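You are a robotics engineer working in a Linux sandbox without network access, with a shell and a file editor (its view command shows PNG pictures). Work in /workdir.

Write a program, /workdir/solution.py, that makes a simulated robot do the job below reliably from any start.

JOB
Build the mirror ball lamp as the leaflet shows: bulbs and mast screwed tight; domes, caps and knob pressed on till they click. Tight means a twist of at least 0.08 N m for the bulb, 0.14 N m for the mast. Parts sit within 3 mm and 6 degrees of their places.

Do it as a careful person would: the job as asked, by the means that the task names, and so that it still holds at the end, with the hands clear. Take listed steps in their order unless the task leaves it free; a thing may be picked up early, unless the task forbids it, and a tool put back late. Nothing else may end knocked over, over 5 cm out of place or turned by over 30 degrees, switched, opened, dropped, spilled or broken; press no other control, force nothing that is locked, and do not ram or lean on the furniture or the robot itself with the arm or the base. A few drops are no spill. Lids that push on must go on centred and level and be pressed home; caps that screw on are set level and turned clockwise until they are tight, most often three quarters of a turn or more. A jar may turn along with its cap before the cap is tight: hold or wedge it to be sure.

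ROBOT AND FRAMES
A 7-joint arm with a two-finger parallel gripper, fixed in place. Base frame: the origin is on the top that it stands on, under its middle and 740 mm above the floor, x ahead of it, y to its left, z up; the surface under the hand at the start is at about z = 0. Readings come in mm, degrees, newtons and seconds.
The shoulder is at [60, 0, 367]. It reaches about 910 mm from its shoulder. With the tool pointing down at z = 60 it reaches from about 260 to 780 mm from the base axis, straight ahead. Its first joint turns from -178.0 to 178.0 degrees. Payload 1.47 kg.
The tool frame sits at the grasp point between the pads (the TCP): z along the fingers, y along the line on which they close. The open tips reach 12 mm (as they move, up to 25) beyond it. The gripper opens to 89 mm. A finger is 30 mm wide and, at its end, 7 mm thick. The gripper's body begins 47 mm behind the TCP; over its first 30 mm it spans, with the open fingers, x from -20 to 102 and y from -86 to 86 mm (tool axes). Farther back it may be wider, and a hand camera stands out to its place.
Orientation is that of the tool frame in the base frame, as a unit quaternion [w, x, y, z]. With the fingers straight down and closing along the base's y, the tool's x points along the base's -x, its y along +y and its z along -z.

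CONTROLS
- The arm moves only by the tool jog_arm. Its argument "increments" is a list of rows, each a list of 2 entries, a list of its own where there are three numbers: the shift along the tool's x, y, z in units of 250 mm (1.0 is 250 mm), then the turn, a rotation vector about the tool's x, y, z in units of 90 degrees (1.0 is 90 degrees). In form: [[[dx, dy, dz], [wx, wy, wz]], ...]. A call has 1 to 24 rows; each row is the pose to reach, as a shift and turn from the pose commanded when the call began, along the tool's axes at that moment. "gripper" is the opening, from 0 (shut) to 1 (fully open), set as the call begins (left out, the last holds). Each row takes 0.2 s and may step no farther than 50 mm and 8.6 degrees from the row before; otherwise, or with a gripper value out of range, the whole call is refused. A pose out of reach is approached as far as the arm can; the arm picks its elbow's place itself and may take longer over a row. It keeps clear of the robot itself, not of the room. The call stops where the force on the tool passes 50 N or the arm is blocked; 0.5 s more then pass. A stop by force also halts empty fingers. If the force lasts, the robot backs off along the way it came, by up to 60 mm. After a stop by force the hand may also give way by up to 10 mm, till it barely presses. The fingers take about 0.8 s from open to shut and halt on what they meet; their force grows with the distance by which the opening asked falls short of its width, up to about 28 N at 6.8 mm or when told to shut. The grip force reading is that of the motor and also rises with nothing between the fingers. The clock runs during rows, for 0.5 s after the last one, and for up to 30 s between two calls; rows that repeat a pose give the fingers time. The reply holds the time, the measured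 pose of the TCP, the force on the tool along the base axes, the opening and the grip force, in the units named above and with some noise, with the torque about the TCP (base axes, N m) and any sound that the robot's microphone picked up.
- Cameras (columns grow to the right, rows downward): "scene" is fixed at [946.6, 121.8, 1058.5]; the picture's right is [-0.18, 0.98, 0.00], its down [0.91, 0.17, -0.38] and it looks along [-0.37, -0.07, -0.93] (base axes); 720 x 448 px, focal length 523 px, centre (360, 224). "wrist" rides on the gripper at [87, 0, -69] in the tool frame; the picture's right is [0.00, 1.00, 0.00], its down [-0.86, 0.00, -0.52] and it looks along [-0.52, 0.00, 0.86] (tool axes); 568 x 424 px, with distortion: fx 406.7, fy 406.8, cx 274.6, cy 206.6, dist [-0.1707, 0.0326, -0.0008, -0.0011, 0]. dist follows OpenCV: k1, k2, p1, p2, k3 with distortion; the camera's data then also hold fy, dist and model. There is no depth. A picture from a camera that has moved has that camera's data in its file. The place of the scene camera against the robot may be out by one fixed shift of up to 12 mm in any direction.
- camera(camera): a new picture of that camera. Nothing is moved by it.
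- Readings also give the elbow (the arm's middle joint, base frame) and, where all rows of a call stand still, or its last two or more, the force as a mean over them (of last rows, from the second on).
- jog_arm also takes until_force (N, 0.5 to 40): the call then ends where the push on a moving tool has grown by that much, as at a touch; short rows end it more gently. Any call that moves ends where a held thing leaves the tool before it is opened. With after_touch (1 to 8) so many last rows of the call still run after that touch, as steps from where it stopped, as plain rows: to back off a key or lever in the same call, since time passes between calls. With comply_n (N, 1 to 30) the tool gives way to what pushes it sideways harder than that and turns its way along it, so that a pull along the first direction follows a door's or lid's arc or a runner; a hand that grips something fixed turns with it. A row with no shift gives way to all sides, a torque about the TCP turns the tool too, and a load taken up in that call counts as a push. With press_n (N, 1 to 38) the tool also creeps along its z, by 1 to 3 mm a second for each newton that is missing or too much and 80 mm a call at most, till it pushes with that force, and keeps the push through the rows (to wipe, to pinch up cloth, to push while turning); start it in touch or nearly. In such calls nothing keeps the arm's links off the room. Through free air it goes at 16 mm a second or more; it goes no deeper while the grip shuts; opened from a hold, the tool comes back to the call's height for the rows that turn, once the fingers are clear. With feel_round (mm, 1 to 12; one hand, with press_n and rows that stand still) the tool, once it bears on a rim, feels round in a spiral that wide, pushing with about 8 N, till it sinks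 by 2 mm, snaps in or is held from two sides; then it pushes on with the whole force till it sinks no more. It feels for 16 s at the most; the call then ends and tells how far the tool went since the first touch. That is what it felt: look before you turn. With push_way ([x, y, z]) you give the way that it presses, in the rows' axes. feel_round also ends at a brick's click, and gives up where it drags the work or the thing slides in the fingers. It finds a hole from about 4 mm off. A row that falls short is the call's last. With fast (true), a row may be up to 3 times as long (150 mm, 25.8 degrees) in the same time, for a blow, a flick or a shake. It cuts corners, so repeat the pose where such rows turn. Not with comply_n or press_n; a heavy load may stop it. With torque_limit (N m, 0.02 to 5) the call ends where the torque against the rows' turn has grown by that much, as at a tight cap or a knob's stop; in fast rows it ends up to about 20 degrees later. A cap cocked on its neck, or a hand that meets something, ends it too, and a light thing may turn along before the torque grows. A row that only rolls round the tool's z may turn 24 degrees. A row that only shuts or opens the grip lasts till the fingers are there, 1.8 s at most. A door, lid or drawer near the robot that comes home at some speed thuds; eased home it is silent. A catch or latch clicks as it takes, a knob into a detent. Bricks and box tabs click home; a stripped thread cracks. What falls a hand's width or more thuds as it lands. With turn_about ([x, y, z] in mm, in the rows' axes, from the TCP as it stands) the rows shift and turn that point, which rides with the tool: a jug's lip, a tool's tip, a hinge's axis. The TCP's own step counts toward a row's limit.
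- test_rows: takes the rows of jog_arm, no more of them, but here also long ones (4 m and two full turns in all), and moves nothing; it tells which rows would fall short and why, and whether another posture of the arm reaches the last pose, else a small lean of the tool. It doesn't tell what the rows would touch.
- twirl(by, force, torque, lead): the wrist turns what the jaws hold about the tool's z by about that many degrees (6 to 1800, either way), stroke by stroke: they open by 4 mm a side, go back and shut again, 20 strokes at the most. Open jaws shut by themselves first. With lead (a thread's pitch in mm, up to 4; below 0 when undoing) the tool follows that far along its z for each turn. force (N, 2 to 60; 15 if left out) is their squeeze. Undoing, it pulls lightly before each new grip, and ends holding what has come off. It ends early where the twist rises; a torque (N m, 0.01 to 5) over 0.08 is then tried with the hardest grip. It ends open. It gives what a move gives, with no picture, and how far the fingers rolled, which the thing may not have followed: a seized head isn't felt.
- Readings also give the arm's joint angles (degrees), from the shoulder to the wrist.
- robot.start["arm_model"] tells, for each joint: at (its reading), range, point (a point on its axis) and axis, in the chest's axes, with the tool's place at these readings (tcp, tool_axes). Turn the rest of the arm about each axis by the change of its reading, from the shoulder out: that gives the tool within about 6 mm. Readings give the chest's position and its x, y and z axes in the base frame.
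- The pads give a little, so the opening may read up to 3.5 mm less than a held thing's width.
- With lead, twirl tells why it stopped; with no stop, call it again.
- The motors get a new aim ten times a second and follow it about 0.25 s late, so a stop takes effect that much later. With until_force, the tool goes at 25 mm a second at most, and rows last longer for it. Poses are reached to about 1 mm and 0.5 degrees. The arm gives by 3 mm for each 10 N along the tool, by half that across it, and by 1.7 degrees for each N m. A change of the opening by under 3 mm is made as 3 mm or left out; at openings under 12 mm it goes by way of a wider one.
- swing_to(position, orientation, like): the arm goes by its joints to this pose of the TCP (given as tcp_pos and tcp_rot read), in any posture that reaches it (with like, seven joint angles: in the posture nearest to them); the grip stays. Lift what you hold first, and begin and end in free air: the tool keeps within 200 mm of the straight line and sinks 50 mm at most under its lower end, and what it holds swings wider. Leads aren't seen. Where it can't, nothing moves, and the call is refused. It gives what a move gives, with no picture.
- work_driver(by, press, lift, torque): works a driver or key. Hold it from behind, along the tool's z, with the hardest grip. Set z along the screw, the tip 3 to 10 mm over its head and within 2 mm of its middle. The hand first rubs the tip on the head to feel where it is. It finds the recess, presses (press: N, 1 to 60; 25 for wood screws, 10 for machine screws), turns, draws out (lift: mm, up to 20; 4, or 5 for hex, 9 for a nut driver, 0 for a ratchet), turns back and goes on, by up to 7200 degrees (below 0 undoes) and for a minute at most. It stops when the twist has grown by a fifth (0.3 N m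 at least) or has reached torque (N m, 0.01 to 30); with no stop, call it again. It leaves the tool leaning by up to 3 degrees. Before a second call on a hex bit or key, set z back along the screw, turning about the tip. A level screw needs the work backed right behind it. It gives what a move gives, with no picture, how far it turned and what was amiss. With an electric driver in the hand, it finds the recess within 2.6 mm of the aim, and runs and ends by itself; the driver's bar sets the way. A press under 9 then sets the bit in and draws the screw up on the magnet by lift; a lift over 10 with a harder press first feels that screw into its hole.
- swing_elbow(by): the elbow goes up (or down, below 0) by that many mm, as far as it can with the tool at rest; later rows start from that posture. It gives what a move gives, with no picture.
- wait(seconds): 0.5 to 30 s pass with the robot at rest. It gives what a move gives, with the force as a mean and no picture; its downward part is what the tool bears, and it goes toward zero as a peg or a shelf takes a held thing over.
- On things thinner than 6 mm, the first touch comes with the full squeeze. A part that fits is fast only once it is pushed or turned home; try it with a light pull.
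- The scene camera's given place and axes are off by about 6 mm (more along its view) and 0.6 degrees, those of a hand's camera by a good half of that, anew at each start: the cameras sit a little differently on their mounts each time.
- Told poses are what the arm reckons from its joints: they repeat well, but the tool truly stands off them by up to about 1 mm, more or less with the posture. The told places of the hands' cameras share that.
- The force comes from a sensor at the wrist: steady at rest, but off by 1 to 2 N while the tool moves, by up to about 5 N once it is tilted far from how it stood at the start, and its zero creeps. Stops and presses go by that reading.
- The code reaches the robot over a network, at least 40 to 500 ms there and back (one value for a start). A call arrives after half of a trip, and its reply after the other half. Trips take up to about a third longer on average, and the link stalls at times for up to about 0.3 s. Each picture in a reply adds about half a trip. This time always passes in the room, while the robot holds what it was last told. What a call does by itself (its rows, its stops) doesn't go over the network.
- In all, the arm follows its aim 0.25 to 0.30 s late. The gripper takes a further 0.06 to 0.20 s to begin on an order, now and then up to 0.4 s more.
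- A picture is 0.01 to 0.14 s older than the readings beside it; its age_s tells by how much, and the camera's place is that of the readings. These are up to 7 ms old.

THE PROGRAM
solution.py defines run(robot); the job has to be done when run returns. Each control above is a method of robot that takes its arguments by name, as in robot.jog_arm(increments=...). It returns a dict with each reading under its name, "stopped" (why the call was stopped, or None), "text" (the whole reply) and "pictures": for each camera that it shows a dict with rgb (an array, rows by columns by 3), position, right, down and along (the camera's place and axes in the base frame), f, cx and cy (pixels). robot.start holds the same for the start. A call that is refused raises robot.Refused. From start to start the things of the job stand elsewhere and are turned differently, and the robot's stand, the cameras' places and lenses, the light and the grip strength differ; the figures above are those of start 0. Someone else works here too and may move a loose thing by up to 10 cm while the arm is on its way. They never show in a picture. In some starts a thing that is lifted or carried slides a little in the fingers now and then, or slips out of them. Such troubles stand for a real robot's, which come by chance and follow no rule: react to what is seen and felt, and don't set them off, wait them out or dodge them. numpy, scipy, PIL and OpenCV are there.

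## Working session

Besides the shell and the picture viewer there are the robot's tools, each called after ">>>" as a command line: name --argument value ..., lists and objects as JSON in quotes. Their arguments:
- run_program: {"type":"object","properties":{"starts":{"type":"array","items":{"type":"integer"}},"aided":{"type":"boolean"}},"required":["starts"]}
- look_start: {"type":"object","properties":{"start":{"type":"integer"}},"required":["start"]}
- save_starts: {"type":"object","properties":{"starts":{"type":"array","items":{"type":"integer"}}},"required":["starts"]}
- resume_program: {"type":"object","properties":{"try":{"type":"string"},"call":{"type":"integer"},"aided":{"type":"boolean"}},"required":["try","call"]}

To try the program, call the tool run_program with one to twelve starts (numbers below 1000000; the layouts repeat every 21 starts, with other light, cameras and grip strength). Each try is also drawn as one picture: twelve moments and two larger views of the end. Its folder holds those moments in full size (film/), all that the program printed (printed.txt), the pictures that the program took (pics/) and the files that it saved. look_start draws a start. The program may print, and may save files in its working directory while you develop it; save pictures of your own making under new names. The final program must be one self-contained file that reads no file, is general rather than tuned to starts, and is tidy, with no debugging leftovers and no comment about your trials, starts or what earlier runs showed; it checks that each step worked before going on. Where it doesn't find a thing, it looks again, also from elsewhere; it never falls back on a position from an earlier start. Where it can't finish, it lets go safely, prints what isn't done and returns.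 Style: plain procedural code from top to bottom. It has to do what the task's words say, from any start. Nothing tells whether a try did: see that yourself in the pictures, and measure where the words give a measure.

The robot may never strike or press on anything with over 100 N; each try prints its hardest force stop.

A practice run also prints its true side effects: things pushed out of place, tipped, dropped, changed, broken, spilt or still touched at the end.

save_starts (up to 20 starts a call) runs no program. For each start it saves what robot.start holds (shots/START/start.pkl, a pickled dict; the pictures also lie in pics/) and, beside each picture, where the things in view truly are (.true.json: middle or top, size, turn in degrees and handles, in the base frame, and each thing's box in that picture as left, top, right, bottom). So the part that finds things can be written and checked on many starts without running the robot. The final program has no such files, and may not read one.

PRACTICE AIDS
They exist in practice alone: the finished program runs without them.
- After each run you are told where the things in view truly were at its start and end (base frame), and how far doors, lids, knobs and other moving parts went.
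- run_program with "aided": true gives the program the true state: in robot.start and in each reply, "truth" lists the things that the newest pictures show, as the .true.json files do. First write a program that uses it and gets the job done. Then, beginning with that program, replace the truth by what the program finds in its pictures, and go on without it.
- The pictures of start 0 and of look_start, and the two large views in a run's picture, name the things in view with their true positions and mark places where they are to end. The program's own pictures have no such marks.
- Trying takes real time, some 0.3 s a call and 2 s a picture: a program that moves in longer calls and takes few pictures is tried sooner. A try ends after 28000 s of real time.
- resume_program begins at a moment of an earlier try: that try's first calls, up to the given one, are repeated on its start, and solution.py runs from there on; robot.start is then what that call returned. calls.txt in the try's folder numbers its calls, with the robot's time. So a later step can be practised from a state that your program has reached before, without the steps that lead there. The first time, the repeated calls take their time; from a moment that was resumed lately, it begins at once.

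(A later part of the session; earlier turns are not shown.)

```bash
cd /workdir && ls && wc -l src/*.py && cat build.sh && cat src/a_head.py src/b_parts.py
```

```text
build.sh
empty.py
exp.py
exp0.py
fake.py
lib0.py
meas.py
meas2.py
mont.py
off.py
ov.py
pics
runs
shots
smoke.py
sol.py
solution.py
src
start0
t_arm.py
t_big.py
t_det.py
t_hand.py
t_map.py
t_outline.py
t_plan.py
t_rect.py
t_rel.py
t_shape.py
tmp
vw.py
   88 src/a_head.py
  100 src/b_parts.py
  122 src/c_arm.py
   97 src/c_room.py
  356 src/d_pictures.py
  163 src/e_finding.py
  167 src/f_motion.py
  183 src/g_looking.py
  207 src/h_planning.py
  158 src/i_handling.py
  241 src/j_building.py
   58 src/z_dbg.py
 1940 total
#!/bin/bash
# usage: build.sh experiment-file [checkpoint]
cd /workdir
cat src/[a-y]_*.py src/z_dbg.py > sol.py
cat sol.py $1 > solution.py
if [ -n "$2" ]; then echo "CKPT = '$(base64 -w0 $2)'" >> solution.py; fi
python3 -c "import ast;ast.parse(open('solution.py').read())"
"""Builds the mirror ball lamp in the order of its leaflet.

Every part is a body of revolution. It is found by matching its outline in the pictures, stood upright where it lies,
taken from above, measured again between the fingers, and set on the lamp by sight and by feel.
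Lengths are in mm, angles in degrees, forces in newtons. A pose is a 4 x 4 matrix.
"""
import functools
import itertools
import math

import cv2
import numpy as np
from scipy.sparse.csgraph import dijkstra
from scipy.spatial import ConvexHull
from scipy.spatial.transform import Rotation

UP = np.array([0.0, 0.0, 1.0])

# What the program knows about the robot and the room at the moment.
state = {}


class Trouble(Exception):
    """A step did not go as planned; the caller looks again and retries."""


# ---------------------------------------------------------------- geometry

def unit(v):
    v = np.asarray(v, float)
    return v / np.sqrt((v * v).sum(axis=-1, keepdims=True) + 1e-24)


def turn(axis, degrees):
    return Rotation.from_rotvec(unit(axis) * np.radians(degrees)).as_matrix()


def heading(degrees):
    return np.array([np.cos(np.radians(degrees)), np.sin(np.radians(degrees)), 0.0])


def pose(position, axes=np.eye(3)):
    result = np.eye(4)
    result[:3, :3], result[:3, 3] = axes, position
    return result


def axes_from(z, x=None):
    """Axes with this z, and an x as near to the given one as can be."""
    z = unit(z)
    if x is None:
        x = UP if abs(z[2]) < 0.7 else heading(0)
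    x = unit(x - z * (x @ z))
    return np.array([x, z[[1, 2, 0]] * x[[2, 0, 1]] - z[[2, 0, 1]] * x[[1, 2, 0]], z]).T


def inverse(frame):
    return pose(-frame[:3, :3].T @ frame[:3, 3], frame[:3, :3].T)


def apply(frame, points):
    return np.asarray(points, float) @ frame[:3, :3].T + frame[:3, 3]


def shifted(frame, shift):
    result = np.array(frame)
    result[..., :3, 3] += shift
    return result


def angle_between(a, b):
    return np.degrees(np.arccos(np.clip(np.sum(unit(a) * unit(b), axis=-1), -1, 1)))


def turn_vector(axes):
    return np.degrees(Rotation.from_matrix(axes).as_rotvec())


def turn_matrix(vector):
    return Rotation.from_rotvec(np.radians(vector)).as_matrix()


def swing_onto(a, b):
    """The shortest turn that takes direction a to direction b."""
    axis = np.cross(unit(a), unit(b))
    return turn(axis, angle_between(a, b)) if np.linalg.norm(axis) > 1e-9 else np.eye(3)


# ---------------------------------------------------------------- the kit

# Each part's frame has its origin in the middle of its foot and z along its axis, pointing up in the finished lamp.
# outline: (radius, height) from foot to top; grip: the heights between which the fingers may take it;
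# mouth: radius of the opening in its foot; bore: (radius, height) of a hole that shows from above;
# way: the heights of its foot over the table where it meets the lamp, where the hand lets it go, and in the end.
DOME = dict(outline=[(25, 0), (25, 60), (23.2, 66.8), (18.3, 72.2), (9.2, 74.8)], grip=(25, 60), count=1, mouth=23.2,
            way=(106, 41.5, 40.3), clicks=True)
PARTS = {
    "fuse": dict(outline=[(3.1, 0), (3.1, 32)], grip=(20, 32), count=1, colour="grey", way=(55, 40.3, 40.3)),
    "knob": dict(outline=[(10.5, 0), (10.5, 17), (9.5, 18.5)], grip=(0, 17), count=1, colour="grey", mouth=3.6,
                 way=(55, 44, 43), clicks=True),
    "fuse cap": dict(outline=[(12, 0), (12, 26.5)], grip=(0, 26), count=1, colour="orange", mouth=8.6,
                     way=(72.5, 50, 48.8), clicks=True),
    "reflector": dict(outline=[(19.4, 0), (19.4, 15)], grip=(0, 15), count=4, colour="grey", mouth=11.4,
                      bore=(11.4, 2), way=(64.5, 48, 48)),
    "bulb": dict(outline=[(3.2, 0), (6.3, 2.5), (6.3, 17), (12.9, 30.5), (12.9, 49.5), (8.5, 55.5), (4, 58)],
                 grip=(30.5, 49.5), count=4, colour="grey", way=(64.5, 55.3, 48.3)),
    "mast": dict(outline=[(15, 0), (15, 21), (7, 21), (7, 45), (3, 45), (3, 160)], grip=(24, 45), count=1,
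                 colour="grey", way=(60, 51.3, 48)),
    "blue dome": dict(DOME, colour="blue"),
    "green dome": dict(DOME, colour="green"),
    "yellow dome": dict(DOME, colour="yellow"),
    "red dome": dict(DOME, colour="red"),
    "collar": dict(outline=[(16, 0), (16, 13)], grip=(0, 13), count=1, colour="yellow", mouth=3.5, bore=(3.5, 12),
                   way=(208, 147, 92.5)),
    "ball": dict(outline=[(12, 0), (20, 4), (32.5, 15), (38.2, 27.5), (39, 38), (38.2, 47.3), (32.3, 60.5),
                          (20.3, 71.5), (10, 75), (10, 90)], grip=(76, 90), count=1, colour="grey", mouth=3.5,
                 bore=(3.5, 90), way=(208, 105, 105)),
    "top cap": dict(outline=[(8, 0), (8, 16), (7, 17.5)], grip=(0, 17), count=1, colour="purple", mouth=3.6,
                    way=(208, 198, 197), clicks=True),
}
MAST_NUT = (0, 21)

# Places on the lamp's base, in its own frame.
SOCKETS = {"blue": (-70, 55), "green": (70, 55), "yellow": (70, -55), "red": (-70, -55)}
HOLDER, SHAFT, STUD = (0, 68), (0, -68), (0, 0)
PLATE_HALF, PLATE_TOP, SOCKET_TOP = (110, 95), 40.3, 64.5

# The steps of the leaflet: which part goes where.
STEPS = ([("fuse", HOLDER), ("knob", SHAFT), ("fuse cap", HOLDER)]
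         + [(kind, spot) for kind in ("reflector", "bulb") for spot in SOCKETS.values()] + [("mast", STUD)]
         + [(f"{colour} dome", spot) for colour, spot in SOCKETS.items()]
         + [("collar", STUD), ("ball", STUD), ("top cap", STUD)])

# The wooden rack, in a frame under the fuse's hole.
RACK_HOLES = [(-61 - 58.0 * i, 0) for i in range(4)]
RACK_MIDDLE, RACK_HALF, RACK_TOP = -117.5, (142.5, 25.0), 18.0

# The plate of the robot's stand.
STAND_MIDDLE, STAND_HALF = (-17.5, 42), (152.5, 170)

# The leaflet leans back from its lower edge.
LEAFLET_HALF_WIDTH, LEAFLET_BACK, LEAFLET_TOP = 211.0, 149.0, 259.0


def length_of(kind):
    return PARTS[kind]["outline"][-1][1]


def radius_of(kind, height=None):
    """The part's radius at these heights (0 beyond its ends), or its largest."""
    radii, heights = np.array(PARTS[kind]["outline"], float).T
    return radii.max() if height is None else np.interp(height, heights + 1e-3 * np.arange(len(radii)), radii, 0, 0)


def grip_width(kind, grip=None):
    return 2 * radius_of(kind, np.mean(grip or PARTS[kind]["grip"]))


def grip_point(kind, frame):
    return apply(frame, UP * np.mean(PARTS[kind]["grip"]))


def middle_of(kind, frame):
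    return apply(frame, [0, 0, length_of(kind) / 2])


def resting_pose(kind, spot, rise, yaw):
    """The part on the table with its middle over spot, its axis pointing to yaw and rising by that angle."""
    up, along = np.sin(np.radians(rise)), np.cos(np.radians(rise))
    axis = heading(yaw) * along + UP * up
    outline = np.array(PARTS[kind]["outline"][2 if kind == "bulb" and 0 < rise < 45 else 0:], float)
    foot = np.array([spot[0], spot[1], 0.0]) - axis * [1, 1, 0] * length_of(kind) / 2
    return pose(foot + UP * (outline[:, 0] * along - outline[:, 1] * up).max(), axes_from(axis))


def resting_rises(kind, fallen):
    """The slopes of the axis at which a part is laid out, or may come to rest after a fall."""
    if kind == "bulb":
        return [-2, 22]
    if kind == "mast":
        return [-4.3, 90]
    if kind == "fuse":
        return [0]
    if not fallen:
        return [90, 0] if "dome" in kind else [90]
    return [90, 0] if kind == "collar" else [90, 0, -25] if kind == "ball" else [90, 0, -90]
```

```bash
cd /workdir && cat src/f_motion.py src/i_handling.py
```

```text
# ---------------------------------------------------------------- moving

FULL_OPENING = 89.0
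JOINT_WEIGHTS = np.array([1, 1, 0.7, 0.8, 0.5, 0.5, 0.25])  # How much each joint's turn moves the hand.


def lose(thing):
    """Notes that the thing is no longer where it was, and where to look for it first."""
    thing.update(near=apply(thing["pose"], bounds_of(thing["kind"])[0]), pose=None, seat=None, racked=False)


def note(reply):
    """Keeps the readings of a reply. They also tell when a held part is gone."""
    w, x, y, z = reply["tcp_rot"]
    state.update(tool=pose(reply["tcp_pos"], Rotation.from_quat([x, y, z, w]).as_matrix()),
                 joints=np.array(reply["joint angles"], float), width=min(reply["width"], FULL_OPENING),
                 force=np.array(reply["ft_force"], float), torque=np.array(reply["ft_torque"], float))
    dbg_reply(reply)  # DBG
    thing = state["held"]
    if thing:
        thing["pose"] = state["tool"] @ state["in_hand"]
        if state["width"] < 1.2:
            state["held"] = None
            lose(thing)
            raise Trouble(f"the {thing['kind']} slipped out of the fingers")
    return reply


def rows_to(target, step):
    """Rows for jog_arm that lead straight to this pose."""
    move = inverse(state["tool"]) @ target
    shift, twist = move[:3, 3], turn_vector(move[:3, :3])
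    count = int(max(np.linalg.norm(shift) / step, np.linalg.norm(twist) / 8)) + 1
    return [[(share * shift / 250).tolist(), (share * twist / 90).tolist()] for share in np.arange(1, count + 1) / count]


def jog(robot, target, step=30.0, hold=0, **options):
    """A straight move of the tool. hold: so many more rows stand still at the end."""
    for _ in range(8):
        rows = rows_to(target, step)
        reply = note(robot.jog_arm(increments=(rows + rows[-1:] * hold)[:24], **options))
        if len(rows) <= 24 or reply["stopped"]:
            break
    return reply


def move(robot, target, step=30.0, **options):
    """A straight move that is not meant to meet anything."""
    stopped = jog(robot, target, step, **options)["stopped"]
    if stopped:
        raise Trouble(f"a move was stopped: {stopped}")


def set_opening(robot, width):
    return note(robot.jog_arm(increments=[[[0, 0, 0], [0, 0, 0]]], gripper=float(np.clip(width / FULL_OPENING, 0, 1))))


def settle(robot, target, within=0.3):
    """Moves to the pose, and again as long as the tool reads off it sideways."""
    for _ in range(4):
        move(robot, target, step=15)
        if np.linalg.norm((state["tool"] - target)[:2, 3]) < within:
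            break


def rest(robot):
    """The force and the torque that the sensor reads while the tool stands still."""
    note(robot.wait(seconds=0.5))
    return state["force"], state["torque"]


def ease(robot, unloaded, push=0.0):
    """Gives way to the forces on the tool till it only pushes down by so much (below 0: pulls up)."""
    for _ in range(6):
        excess = state["force"] - unloaded - UP * push
        if np.abs(excess).max() < 1.8:
            break
        jog(robot, shifted(state["tool"], np.clip(excess * [0.13, 0.13, 0.3], -5, 5)), hold=1)


def swing(robot, joints):
    target = tool_poses(joints[None])[0]
    x, y, z, w = Rotation.from_matrix(target[:3, :3]).as_quat().tolist()
    return note(robot.swing_to(position=target[:3, 3].tolist(), orientation=[w, x, y, z], like=joints.tolist()))


def leg_cost(start, end, gaps, caution):
    """The cost of going by the joints from one posture to another; infinite where that passes too near something.

    The room that is asked for grows from what the two ends have, by caution mm for each degree of the way.
    """
    sweep = np.abs(end - start) @ JOINT_WEIGHTS
    shares = np.linspace(0, 1, int(sweep / 3) + 4)
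    first, last = np.minimum(gaps, 8 + 17 * caution) - 3
    needed = np.minimum(45, np.minimum(first + caution * sweep * shares, last + caution * sweep * (1 - shares)))
    return sweep + 40 if (posture_clearance(start + shares[:, None] * (end - start)) >= needed).all() else np.inf


def route(start, end, caution):
    """Postures that lead clear of everything to the end posture, over higher ones where need be. None without a way."""
    ends = np.array([start, end])
    if np.isfinite(leg_cost(start, end, posture_clearance(ends), caution)):
        return [end]
    tools = tool_poses(ends)
    lifted = [shifted(tools, UP * height - tools[:, :3, 2] * back)
              for height, back in ((50, 0), (120, 0), (220, 0), (340, 0), (0, 70), (70, 70))]
    nodes, reached = solve_joints(np.vstack(lifted), np.tile(ends, (len(lifted), 1)), settle=0)
    hubs = [(q[0], -5, 0, 110, 0, 75, q[6]) for q in ends] + [(q[0], -10, 0, 85, 0, 70, q[6]) for q in ends]
    raised = [q - (0, shoulder, 0, elbow, 0, 0, 0) for q in ends
              for shoulder, elbow in ((15, 0), (35, 0), (0, 25), (20, 25), (40, 45))]
    nodes = np.vstack([nodes[reached], hubs, np.clip(raised, *state["joint_range"].T + [[5], [-5]])])
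    nodes = np.vstack([ends, nodes[posture_clearance(nodes) > 20]])
    gaps = posture_clearance(nodes)
    costs = 40.0 + np.abs(nodes[:, None] - nodes) @ JOINT_WEIGHTS
    checked = set()
    while True:
        distances, before = dijkstra(costs, indices=0, return_predecessors=True)
        if not np.isfinite(distances[1]):
            return None
        way = [1]
        while way[0]:
            way.insert(0, before[way[0]])
        legs = [leg for leg in zip(way, way[1:]) if leg not in checked]
        if not legs:
            return list(nodes[way[1:]])
        for i, j in legs:
            checked.add((i, j))
            costs[i, j] = leg_cost(nodes[i], nodes[j], gaps[[i, j]], caution)


def follow(robot, joints):
    """Goes by the joints to this posture, in pieces so short that the tool stays near a straight line."""
    start = state["joints"]
    tools = tool_poses(start + np.linspace(0, 1, 9)[:, None] * (joints - start))[:, :3, 3]
    bulge = np.linalg.norm(tools - np.linspace(tools[0], tools[-1], 9), axis=1).max()
    sink = min(tools[0, 2], tools[-1, 2]) - tools[:, 2].min()
    pieces = int(np.sqrt(max(bulge / 130, sink / 30))) + 1
    for share in np.arange(1, pieces + 1) / pieces:
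        goal = start + share * (joints - start)
        try:
            reply = swing(robot, goal)
        except robot.Refused:
            dbg('swing refused', state["joints"], goal, __import__('sys').exc_info()[1])  # DBG
            steps = np.linspace(state["joints"], goal, int(np.abs(goal - state["joints"]).max() / 20) + 2)[1:]
            for tool in tool_poses(steps):
                reply = jog(robot, tool)
                if reply["stopped"]:
                    break
        if reply["stopped"]:
            raise Trouble(f"the arm was stopped on its way: {reply['stopped']}")


def travel(robot, joints):
    """Takes the arm through free air to this posture."""
    way = route(state["joints"], joints, 1.0) or route(state["joints"], joints, 0.25)
    try:
        if not way:
            raise Trouble("there is no free way for the arm")
        for goal in way:
            follow(robot, goal)
        if np.abs(state["tool"] - tool_poses(joints[None])[0])[:3, 3].max() > 15:
            raise Trouble("the arm did not get there")
    except Trouble:
        state["shunned"].append(joints)
        raise


# ---------------------------------------------------------------- taking, holding and setting down

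def mask_before(view, point, skip):
    """The mask of the hand and of the things that stand between the camera and this point."""
    eye = view["pose"][:3, 3]
    nearer = [thing for thing in obstacles(skip)
              if np.linalg.norm(apply(thing["pose"], bounds_of(thing["kind"])[0]) - eye) < np.linalg.norm(point - eye)]
    return view["hidden"] | silhouettes(view, nearer)


def refit_lamp(view):
    """Fits the lamp anew to this picture. Tells whether it may still be about where it was."""
    lamp = state["lamp"]["pose"]
    hidden = view["hidden"] | silhouettes(view, [thing for thing in obstacles() if thing["kind"] in PARTS])
    fitted = fit_pose([view], "lamp", lamp, [3, 3, 1, 0.15, 0.15, 1], pose(apply(lamp, UP * PLATE_TOP)), 10, [hidden])
    edges, _, share = likeness(view, "lamp", fitted, hidden)
    rings = ring_offsets(view, fitted, 2, hidden)[3]
    dbg('lamp', (fitted - lamp)[:3, 3], 'edges', edges, 'share', share, 'rings', rings.sum() / (len(rings) + 1e-9), len(rings))  # DBG
    if edges > 0.55 and share > 0.08:
        set_lamp(fitted)
    return edges > 0.55 or len(rings) < 20 or rings.mean() > 0.4


def refit(view, thing):
    """Fits a loose part anew to this picture. Tells whether it is seen about where it was."""
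    kind = thing["kind"]
    if thing["racked"]:
        rack = state["rack"]["pose"]
        hidden = mask_before(view, rack[:3, 3], [state["rack"], thing])
        fitted = fit_pose([view], "rack", rack, [3, 3, 0.7, 0.1, 0.1, 1], pose(rack[:3, 3]), 7, [hidden])
        seen = likeness(view, "rack", fitted, hidden)[0] > 0.4
        dbg('rack', (fitted - rack)[:3, 3], np.array(likeness(view, "rack", fitted, hidden)))  # DBG
        state["rack"]["pose"] = fitted if seen else rack
        place_fuse()
        return seen
    hidden = mask_before(view, middle_of(kind, thing["pose"]), [thing])
    frame, score = fit_resting([view], [hidden], kind, thing["pose"])
    dbg('refit', kind, middle_of(kind, frame) - middle_of(kind, thing["pose"]), 'turn', angle_between(frame[:3, 2], thing["pose"][:3, 2]), 'score', score, 'err', dbg_error(kind, frame))  # DBG
    if score > 0.35:
        thing["pose"] = frame
    return score > 0.35


def refit_held(view):
    """Measures how the held part sits between the fingers; it may have slid down or swung a little."""
    kind, before = state["held"]["kind"], view["tool"] @ state["in_hand"]
    pivot = pose(grip_point(kind, before), view["tool"][:3, :3])
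    wide = radius_of(kind) > state["width"] / 2 + 4
    hidden = cover(view, place_balls(view["tool"][None], hand_balls(state["width"]))[0]) & wide
    down = -UP @ view["tool"][:3, :3] * [1, 0, 1]
    fits = []
    for slide, swung in ((0, 0), (4, 0), (8, 0), (2, -8), (2, 8)):
        guess = nudged(pivot, np.r_[slide * down, 0, swung, 0])
        frame = fit_pose([view], kind, guess @ inverse(pivot) @ before, [3, 0.5, 3, 0.7, 5, 0.7], guess, 12, [hidden])
        fits.append((likeness(view, kind, frame, hidden)[0] - 0.05 * (slide > 0), frame))
    edges, frame = max(fits, key=lambda fit: fit[0])
    sight, moved = unit(pivot[:3, 3] - view["pose"][:3, 3]), grip_point(kind, frame) - pivot[:3, 3]
    frame = shifted(frame, -sight * (moved @ sight) * ramp(np.linalg.norm(np.cross(moved, sight)), 4, 1.5))
    dbg('held', kind, 'foot', (frame - before)[:3, 3], 'turn', angle_between(frame[:3, 2], before[:3, 2]), np.array([f[0] for f in fits]), 'err', dbg_error(kind, frame))  # DBG
    if edges < 0.25:
        raise Trouble(f"the {kind} does not sit between the fingers as it should")
    state["in_hand"] = inverse(view["tool"]) @ frame


def draw_back(robot):
    jog(robot, shifted(state["tool"], -BACK * state["tool"][:3, 2]), step=15)


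def reach_in(robot, target):
    """Brings the open fingers round a part, gently."""
    settle(robot, shifted(target, -30 * target[:3, 2]), 0.5)
    if jog(robot, target, step=5, until_force=6)["stopped"] and np.linalg.norm((state["tool"] - target)[:3, 3]) > 2:
        draw_back(robot)
        raise Trouble("the fingers met something on their way to the part")


def take(robot, plan):
    """Takes a part as planned and lifts it."""
    thing, kind = plan["thing"], plan["thing"]["kind"]
    set_opening(robot, plan["opening"])
    travel(robot, plan["behind"])
    planned = thing["pose"] @ plan["grasp"]
    DBG['tag'] = 'pre ' + kind  # DBG
    if not refit(take_view(robot), thing):
        find_big(robot, state["rack"]) if thing["racked"] else lose(thing)
        raise Trouble(f"the {kind} is not where it was")
    target = thing["pose"] @ plan["grasp"]
    if np.abs(target - planned)[:3, 3].max() > 7:
        raise Trouble(f"the {kind} lies otherwise than it seemed")
    try:
        reach_in(robot, target)
    except Trouble:
        state["shunned"].append(plan["behind"])
        lose(thing)
        raise
    set_opening(robot, 0)
    dbg('grip', kind, state["width"], 'expected', plan["width"], 'F', state["force"])  # DBG
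    if abs(state["width"] - plan["width"]) > 3.6:
        set_opening(robot, plan["opening"])
        draw_back(robot)
        state["shunned"].append(plan["behind"])
        lose(thing)
        raise Trouble(f"the fingers did not close on the {kind}")
    state.update(held=thing, in_hand=inverse(state["tool"]) @ target @ inverse(plan["grip"]))
    state["in_hand"][1, 3] = inverse(plan["grip"])[1, 3]
    thing.update(racked=False, seat=None)
    move(robot, shifted(state["tool"], UP * LIFT), step=15)


def aim(place):
    """The tool's pose that stands the held part at this place, with the least turn from how the tool is now."""
    part = state["tool"] @ state["in_hand"]
    return pose(place[:3, 3], swing_onto(part[:3, 2], place[:3, 2]) @ part[:3, :3]) @ inverse(state["in_hand"])


def carry(robot, places, lift):
    """Carries the held part to so far above the easiest of these places, and gives that place."""
    joints, costs = rate_places(state["held"], inverse(state["in_hand"]), state["width"], shifted(places, UP * 2), lift)
    costs += np.abs(joints[:, 1] - state["joints"]).max(axis=1) / 400
    dbg('carry', costs.min())  # DBG
    if not np.isfinite(costs.min()):
        raise Trouble(f"there is no way to set the {state['held']['kind']} down")
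    travel(robot, joints[costs.argmin(), 1])
    return places[costs.argmin()]


def let_go(robot):
    """Opens the fingers and draws back."""
    state["held"] = None
    set_opening(robot, max(state["width"] + 11, 16))
    draw_back(robot)


def put_down(robot, places):
    """Sets the held part down on the table at one of these places."""
    place = carry(robot, places, LIFT)
    DBG['tag'] = 'put ' + state['held']['kind']  # DBG
    try:
        refit_held(take_view(robot))
    except Trouble as trouble:
        print(trouble)
    move(robot, aim(shifted(place, UP * 25)), step=15)
    unloaded = rest(robot)[0]
    jog(robot, aim(shifted(place, -UP * 8)), step=2, until_force=5)
    ease(robot, unloaded, 1)
    thing = state["held"]
    dbg('put', thing['kind'], (thing["pose"] - place)[:3, 3], state["force"] - unloaded)  # DBG
    let_go(robot)
    thing["pose"] = shifted(place, (thing["pose"] - place)[:3, 3] * [1, 1, 0])


def put_aside(robot):
    """Frees the hand: the part goes to a free spot on the table, standing or lying as suits the grip."""
    thing = state["held"]
    rises = resting_rises(thing["kind"], True)[:1 if thing["kind"] in ("bulb", "mast") else 2]
    put_down(robot, np.vstack([places_on_table(thing, rise) for rise in rises]))
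```

```bash
cd /workdir && cat src/j_building.py src/z_dbg.py
```

```text
# ---------------------------------------------------------------- setting parts on the lamp

EASY = 12.0  # A part whose best grasp costs more than this is first moved to a better place.


def loose(kind=None):
    return [thing for thing in state["things"]
            if thing["kind"] in PARTS and thing["seat"] is None and kind in (None, thing["kind"])]


def cheapest(plans):
    """The first plan that is plainly good, or else the best of them all."""
    best = NO_PLAN
    for plan in plans:
        best = min(best, plan, key=lambda candidate: candidate["cost"])
        if best["cost"] < 8:
            break
    return best


def rearrange(robot, things, limit):
    """Moves one of these parts to a free spot, standing it up if that helps. Tells whether there was a way."""
    standing = [thing for thing in things if "mouth" in PARTS[thing["kind"]]]
    plan = cheapest(plan_grasp(thing, places_on_table(thing, 90), LIFT) for thing in standing)
    if plan["cost"] > EASY:
        plan = min(plan, cheapest(plan_pinch(thing) for thing in things), key=lambda candidate: candidate["cost"])
    dbg('rearrange', plan_text(plan), 'places' in plan or DBG.get('pinch'))  # DBG
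    if plan["cost"] >= limit:
        return False
    take(robot, plan)
    put_down(robot, plan["places"]) if "places" in plan else put_aside(robot)
    return True


def fetch(robot, kind, spot):
    """Takes a part of this kind in a grip that serves to set it on the lamp."""
    for moves in range(5):
        if all(thing["pose"] is None for thing in loose(kind)):
            find_part(robot, loose(kind)[0])
        things = [thing for thing in loose(kind) if thing["pose"] is not None]
        plan = cheapest(plan_grasp(thing, *places_on_lamp(kind, spot)) for thing in things)
        dbg('=====', kind, plan_text(plan))  # DBG
        if plan["cost"] < EASY + 6 * moves or not rearrange(robot, things, plan["cost"] - 2):
            if plan is not NO_PLAN:
                return take(robot, plan)
            body = place_balls(things[0]["pose"][None], part_balls(kind))
            neighbours = [thing for thing in loose() if thing["pose"] is not None and thing is not things[0]
                          and not thing["racked"] and clearance(body, [thing], table=False)[0] < 45]
            if not rearrange(robot, neighbours, np.inf):
                break
    lose(things[0])
    raise Trouble(f"there is no way to take the {kind}")


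def foot_height():
    return apply(inverse(state["lamp"]["pose"]), state["held"]["pose"][:3, 3])[2]


def press(robot, force, **options):
    """Pushes straight down with this force."""
    way = (-UP @ state["tool"][:3, :3]).tolist()
    return note(robot.jog_arm(increments=[[[0, 0, 0], [0, 0, 0]]] * 8, press_n=force, push_way=way, **options))


def lower(robot, unloaded):
    """Lowers the held part onto its place, feeling for the way where it meets a rim. Tells whether it went on."""
    kind = state["held"]["kind"]
    meets, low, end = PARTS[kind]["way"]
    bottom, felt = low - 6 * (low < end + 10), False
    for _ in range(8):
        height = foot_height()
        stopped = jog(robot, shifted(state["tool"], UP * (bottom - height)), step=2 if meets < low + 30 else 4,
                      until_force=6)["stopped"]
        ease(robot, unloaded, 2 * bool(stopped))
        dbg('down', foot(), state["force"] - unloaded)  # DBG
        if not stopped or foot_height() < low + 1.5:
            break
        if foot_height() > height - 1:
            if felt:
                break
            felt = press(robot, 8, feel_round=4)
            ease(robot, unloaded, 2)
            dbg('felt', foot(), state["force"] - unloaded)  # DBG
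    return foot_height() < low + min(meets - low, 12) / 2


def click(robot, unloaded):
    """Presses the held part on till it clicks. Where no click is heard, a light pull tells whether it is fast."""
    for force in (14, 24, 33):
        heard = "snap" in str(press(robot, force).get("heard"))
        dbg('press', force, foot(), state["force"] - unloaded)  # DBG
        if heard:
            break
    ease(robot, unloaded, 3)
    height = foot_height()
    ease(robot, unloaded, -4)
    fast = foot_height() < height + 1.5 and (state["force"] - unloaded)[2] < -2
    dbg('pull', foot_height() - height, state["force"] - unloaded, 'heard', heard, 'fast', fast)  # DBG
    ease(robot, unloaded, 2)
    return heard or fast


def set_on(robot, spot):
    """Carries the held part to the lamp, sets it on its place and lets it go."""
    thing = state["held"]
    kind, (meets, low, end) = thing["kind"], PARTS[thing["kind"]]["way"]
    for _ in range(4):
        carry(robot, *places_on_lamp(kind, spot))
        DBG['tag'] = 'hover ' + kind  # DBG
        view = take_view(robot)
        if not refit_lamp(view):
            find_big(robot, state["lamp"])
            continue
        refit_held(view)
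        settle(robot, aim(state["lamp"]["pose"] @ pose([*spot, meets + 6])))
        unloaded = rest(robot)[0]
        if lower(robot, unloaded) and (not PARTS[kind].get("clicks") or click(robot, unloaded)):
            let_go(robot)
            thing["seat"] = pose([*spot, low if kind in ("bulb", "mast") else end])
            set_lamp(state["lamp"]["pose"])
            return thing
        move(robot, shifted(state["tool"], UP * (meets + 30 - foot_height())), step=5)
    raise Trouble(f"the {kind} does not go on")


def check_seated(robot, thing):
    """Looks whether the part is where it was set."""
    DBG['tag'] = 'after ' + thing['kind']  # DBG
    view = take_view(robot)
    refit_lamp(view)
    hidden = mask_before(view, middle_of(thing["kind"], thing["pose"]), [thing, state["lamp"]])
    frame = fit_pose([view], thing["kind"], thing["pose"], [1, 1, 1, 1, 1, 0.01], None, 5, [hidden])
    dbg('seated', thing["kind"], (frame - thing["pose"])[:3, 3], np.array(likeness(view, thing["kind"], frame, hidden)), 'err', dbg_error(thing['kind'], thing['pose']))  # DBG


def twirl_from_above(robot, thing, height, **options):
    """Takes a loosely set part from above, with the finger tips at this height of it, and screws it in."""
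    width = 2 * radius_of(thing["kind"], height + 3)
    grasps = spun(pose([0, 0, height + tip_depth(width)], turn([0, 1, 0], 180)))
    joints, costs = rate(thing["pose"] @ grasps, width, width + 14, obstacles([thing]), 40)
    if not np.isfinite(costs.min()):
        raise Trouble(f"there is no way to turn the {thing['kind']}")
    best = (costs + np.abs(joints[:, 2] - state["joints"]).max(axis=1) / 400).argmin()
    set_opening(robot, width + 14)
    travel(robot, joints[best, 2])
    check_seated(robot, thing)
    reach_in(robot, thing["pose"] @ grasps[best])
    top = state["tool"][2, 3]
    reply = note(robot.twirl(**options))
    dbg('twirled', top - state["tool"][2, 3])  # DBG
    draw_back(robot)
    return reply


def screw_bulb(robot, bulb):
    reply = twirl_from_above(robot, bulb, 27, by=1800, force=15, torque=0.2, lead=3)
    if "torque asked for" not in str(reply["stopped"]):
        raise Trouble("the bulb did not become tight")
    bulb["seat"][2, 3] = PARTS["bulb"]["way"][2]
    set_lamp(state["lamp"]["pose"])


def tighten_nut(robot, mast):
    """One stroke on the mast's nut, in small steps that feel the twist. Tells whether it became tight."""
    plan = plan_grasp(mast, spun(mast["pose"]), LIFT, MAST_NUT)
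    dbg('nut', plan_text(plan))  # DBG
    if plan is NO_PLAN:
        raise Trouble("there is no way to take the mast's nut")
    set_opening(robot, plan["opening"])
    travel(robot, plan["behind"])
    check_seated(robot, mast)
    reach_in(robot, mast["pose"] @ plan["grasp"])
    force, torque = rest(robot)
    set_opening(robot, 0)
    if abs(state["width"] - plan["width"]) > 3.6:
        raise Trouble("the fingers did not close on the mast's nut")
    twist, axis = 0.0, mast["pose"][:3, 3]
    for _ in range(14):
        ahead = pose(axis, turn(UP, -8)) @ pose(-axis) @ state["tool"]
        if twist > 0.26 or clearance(place_balls(ahead[None], hand_balls(plan["opening"])), obstacles([mast]))[0] < 2:
            break
        row = [[0, 0, 0], (-UP @ state["tool"][:3, :3] * 3 / 90).tolist()]
        note(robot.jog_arm(increments=[row] * 3, turn_about=apply(inverse(state["tool"]), axis).tolist()))
        twist = (state["torque"] - torque + np.cross((state["tool"][:3, 3] - axis) / 1000, state["force"] - force))[2]
        dbg('twist', twist, state["force"] - force)  # DBG
    set_opening(robot, plan["opening"])
    draw_back(robot)
    return twist > 0.26


def screw_mast(robot, mast):
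    """Runs the mast down by its rod, then tightens it by its nut."""
    twirl_from_above(robot, mast, 135, by=1440, force=15, lead=1)
    mast["seat"][2, 3] = PARTS["mast"]["way"][2]
    set_lamp(state["lamp"]["pose"])
    if not any(tighten_nut(robot, mast) for _ in range(3)):
        raise Trouble("the mast did not become tight")


def do_step(robot, kind, spot):
    """One step of the leaflet. After a trouble it frees the hand, looks again and goes on from where things are."""
    thing, state["shunned"] = None, []
    for _ in range(8):
        try:
            if state["held"]:
                put_aside(robot)
            if thing is None or thing["seat"] is None:
                fetch(robot, kind, spot)
                thing = set_on(robot, spot)
            if kind == "bulb":
                screw_bulb(robot, thing)
            elif kind == "mast":
                screw_mast(robot, thing)
            else:
                check_seated(robot, thing)
            return True
        except (Trouble, robot.Refused) as trouble:
            print(f"{kind}: {trouble}")
            dbg('TROUBLE', trouble)  # DBG
            dbg_checkpoint('trouble')  # DBG
    return False


def run(robot):
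    robot = Counting(robot)  # DBG
    if not dbg_restore(robot):  # DBG
        begin(robot)
        explore(robot)
        state["done"] = 0  # DBG
    note(robot.start) if 'CKPT' in globals() else None  # DBG
    for number, (kind, spot) in enumerate(STEPS):
        if number < state["done"]: continue  # DBG
        dbg_checkpoint(f'before {number} {kind}')  # DBG
        if not do_step(robot, kind, spot):
            print("Not done:", ", ".join(kind for kind, _ in STEPS[number:]))
            break
        state["done"] = number + 1  # DBG
    dbg_checkpoint('end')  # DBG
    look_at(robot, apply(state["lamp"]["pose"], UP * 100), 400)


import pickle, time, os, base64
DBG = dict(log=[], t0=time.time(), clock=0, verbose=False, n=0, tag='', out=None)
def dbg(*a):
    line = f"{DBG['n']}|{DBG['clock']:.0f} " + ' '.join(str(np.round(x, 2 if np.abs(x).max() < 1.001 else 1).tolist() if isinstance(x, (np.ndarray, float, np.floating)) else x) for x in a).replace(', ', ',')
    if DBG['out'] is None: print(line, flush=True)
    else: DBG['out'].write(line + '\n'); DBG['out'].flush()
def dbg_reply(reply):
    DBG['clock'] = reply['clock']
    extra = {k: (v.split(';')[0].replace('the force on the tool changed by as much as was asked', 'touch').replace('stopped in ', '') if k == 'stopped' else v) for k, v in reply.items() if k not in ('text', 'clock', 'tcp_pos', 'tcp_rot', 'ft_force', 'ft_torque', 'width', 'grasp_force', 'joint angles', 'elbow', "joints allow a turn about the tool's z of", 'chest position', 'chest axes', 'truth', 'pictures', 'arm_model', 'mean force') and v is not None and not k.startswith('stopped in')}
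    if extra or DBG['verbose']:
        dbg('   .', 'z', reply['tcp_pos'][2], 'F', reply['ft_force'], 'T', reply['ft_torque'], 'w', reply['width'], extra or '')
def dbg_picture(picture):
    if DBG['out'] is None: return
    e = dict(pic={k: v for k, v in picture.items() if k != 'rgb'}, png=cv2.imencode('.png', picture['rgb'])[1], tool=state['tool'], width=state['width'], joints=state['joints'], tag=DBG['tag'], n=DBG['n'], state=dbg_state(), truth=DBG.get('truth'))
    with open('views.pkl', 'ab') as f: pickle.dump(e, f)
def dbg_state():
    return {k: v for k, v in state.items() if k != 'empty_view'}
def dbg_checkpoint(name):
    if DBG['out'] is None: return
    dbg('checkpoint', name)
    pickle.dump((DBG['n'], dbg_state()), open(f"ckpt_{DBG['n']}.pkl", 'wb'))
class Counting:
    def __init__(self, robot):
        self.robot, self.start, self.Refused = robot, robot.start, robot.Refused
        DBG['out'] = open('dbg.txt', 'w')
    def __getattr__(self, name):
        def call(**k):
            DBG['n'] += 1
            r = getattr(self.robot, name)(**k)
            if 'truth' in r: DBG['truth'] = r['truth']
            DBG['text'] = r.get('text')
            return r
        return call
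def dbg_restore(robot):
    if 'CKPT' not in globals(): return False
    DBG['n'], saved = pickle.loads(base64.b64decode(CKPT))
    state.update(saved)
    state['empty_view'] = None
    return True
def dbg_truth(spot, within=30):
    to_lamp = inverse(state['lamp']['pose'])
    dbg('truth', [(t['name'], np.round(apply(to_lamp, t['centre']), 1).tolist(), t['tilt'], t['foot_top_z']) for t in DBG.get('truth', []) if np.hypot(*apply(to_lamp, t['centre'])[:2] - spot) < within and t['name'] not in ('lamp base', 'reflector')])
def foot():
    return apply(inverse(state['lamp']['pose']), (state['tool'] @ state['in_hand'])[:3, 3])
def thing_of(kind, i=0):
    return [t for t in state['things'] if t['kind'] == kind and t['seat'] is None][i]
def plan_text(plan):
    if 'thing' not in plan: return 'NONE'
    g = plan['grip']; tool = plan['thing']['pose'] @ plan['grasp']
    slant = np.degrees(np.arctan2(-g[0, 2], -g[2, 2]))
    return 'c%.1f/sl%.0f/tilt%.0f/o%.0f' % (plan['cost'], slant, angle_between(tool[:3, 2], -UP), plan['opening'] - plan['width'])
def dbg_error(kind, frame):
    name = {'knob': 'speed knob', 'top cap': 'tip cap', 'ball': 'mirror ball'}.get(kind, kind)
    extra = length_of(kind) / 2
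    c = [(np.array(t['centre']) - apply(frame, UP * extra), t['tilt']) for t in DBG.get('truth', []) if t['name'] == name]
    if not c: return '-'
    d, tilt = min(c, key=lambda a: np.linalg.norm(a[0]))
    return f"{np.round(d, 1).tolist()} tilt {tilt}/{angle_between(frame[:3, 2], UP):.0f}"
```

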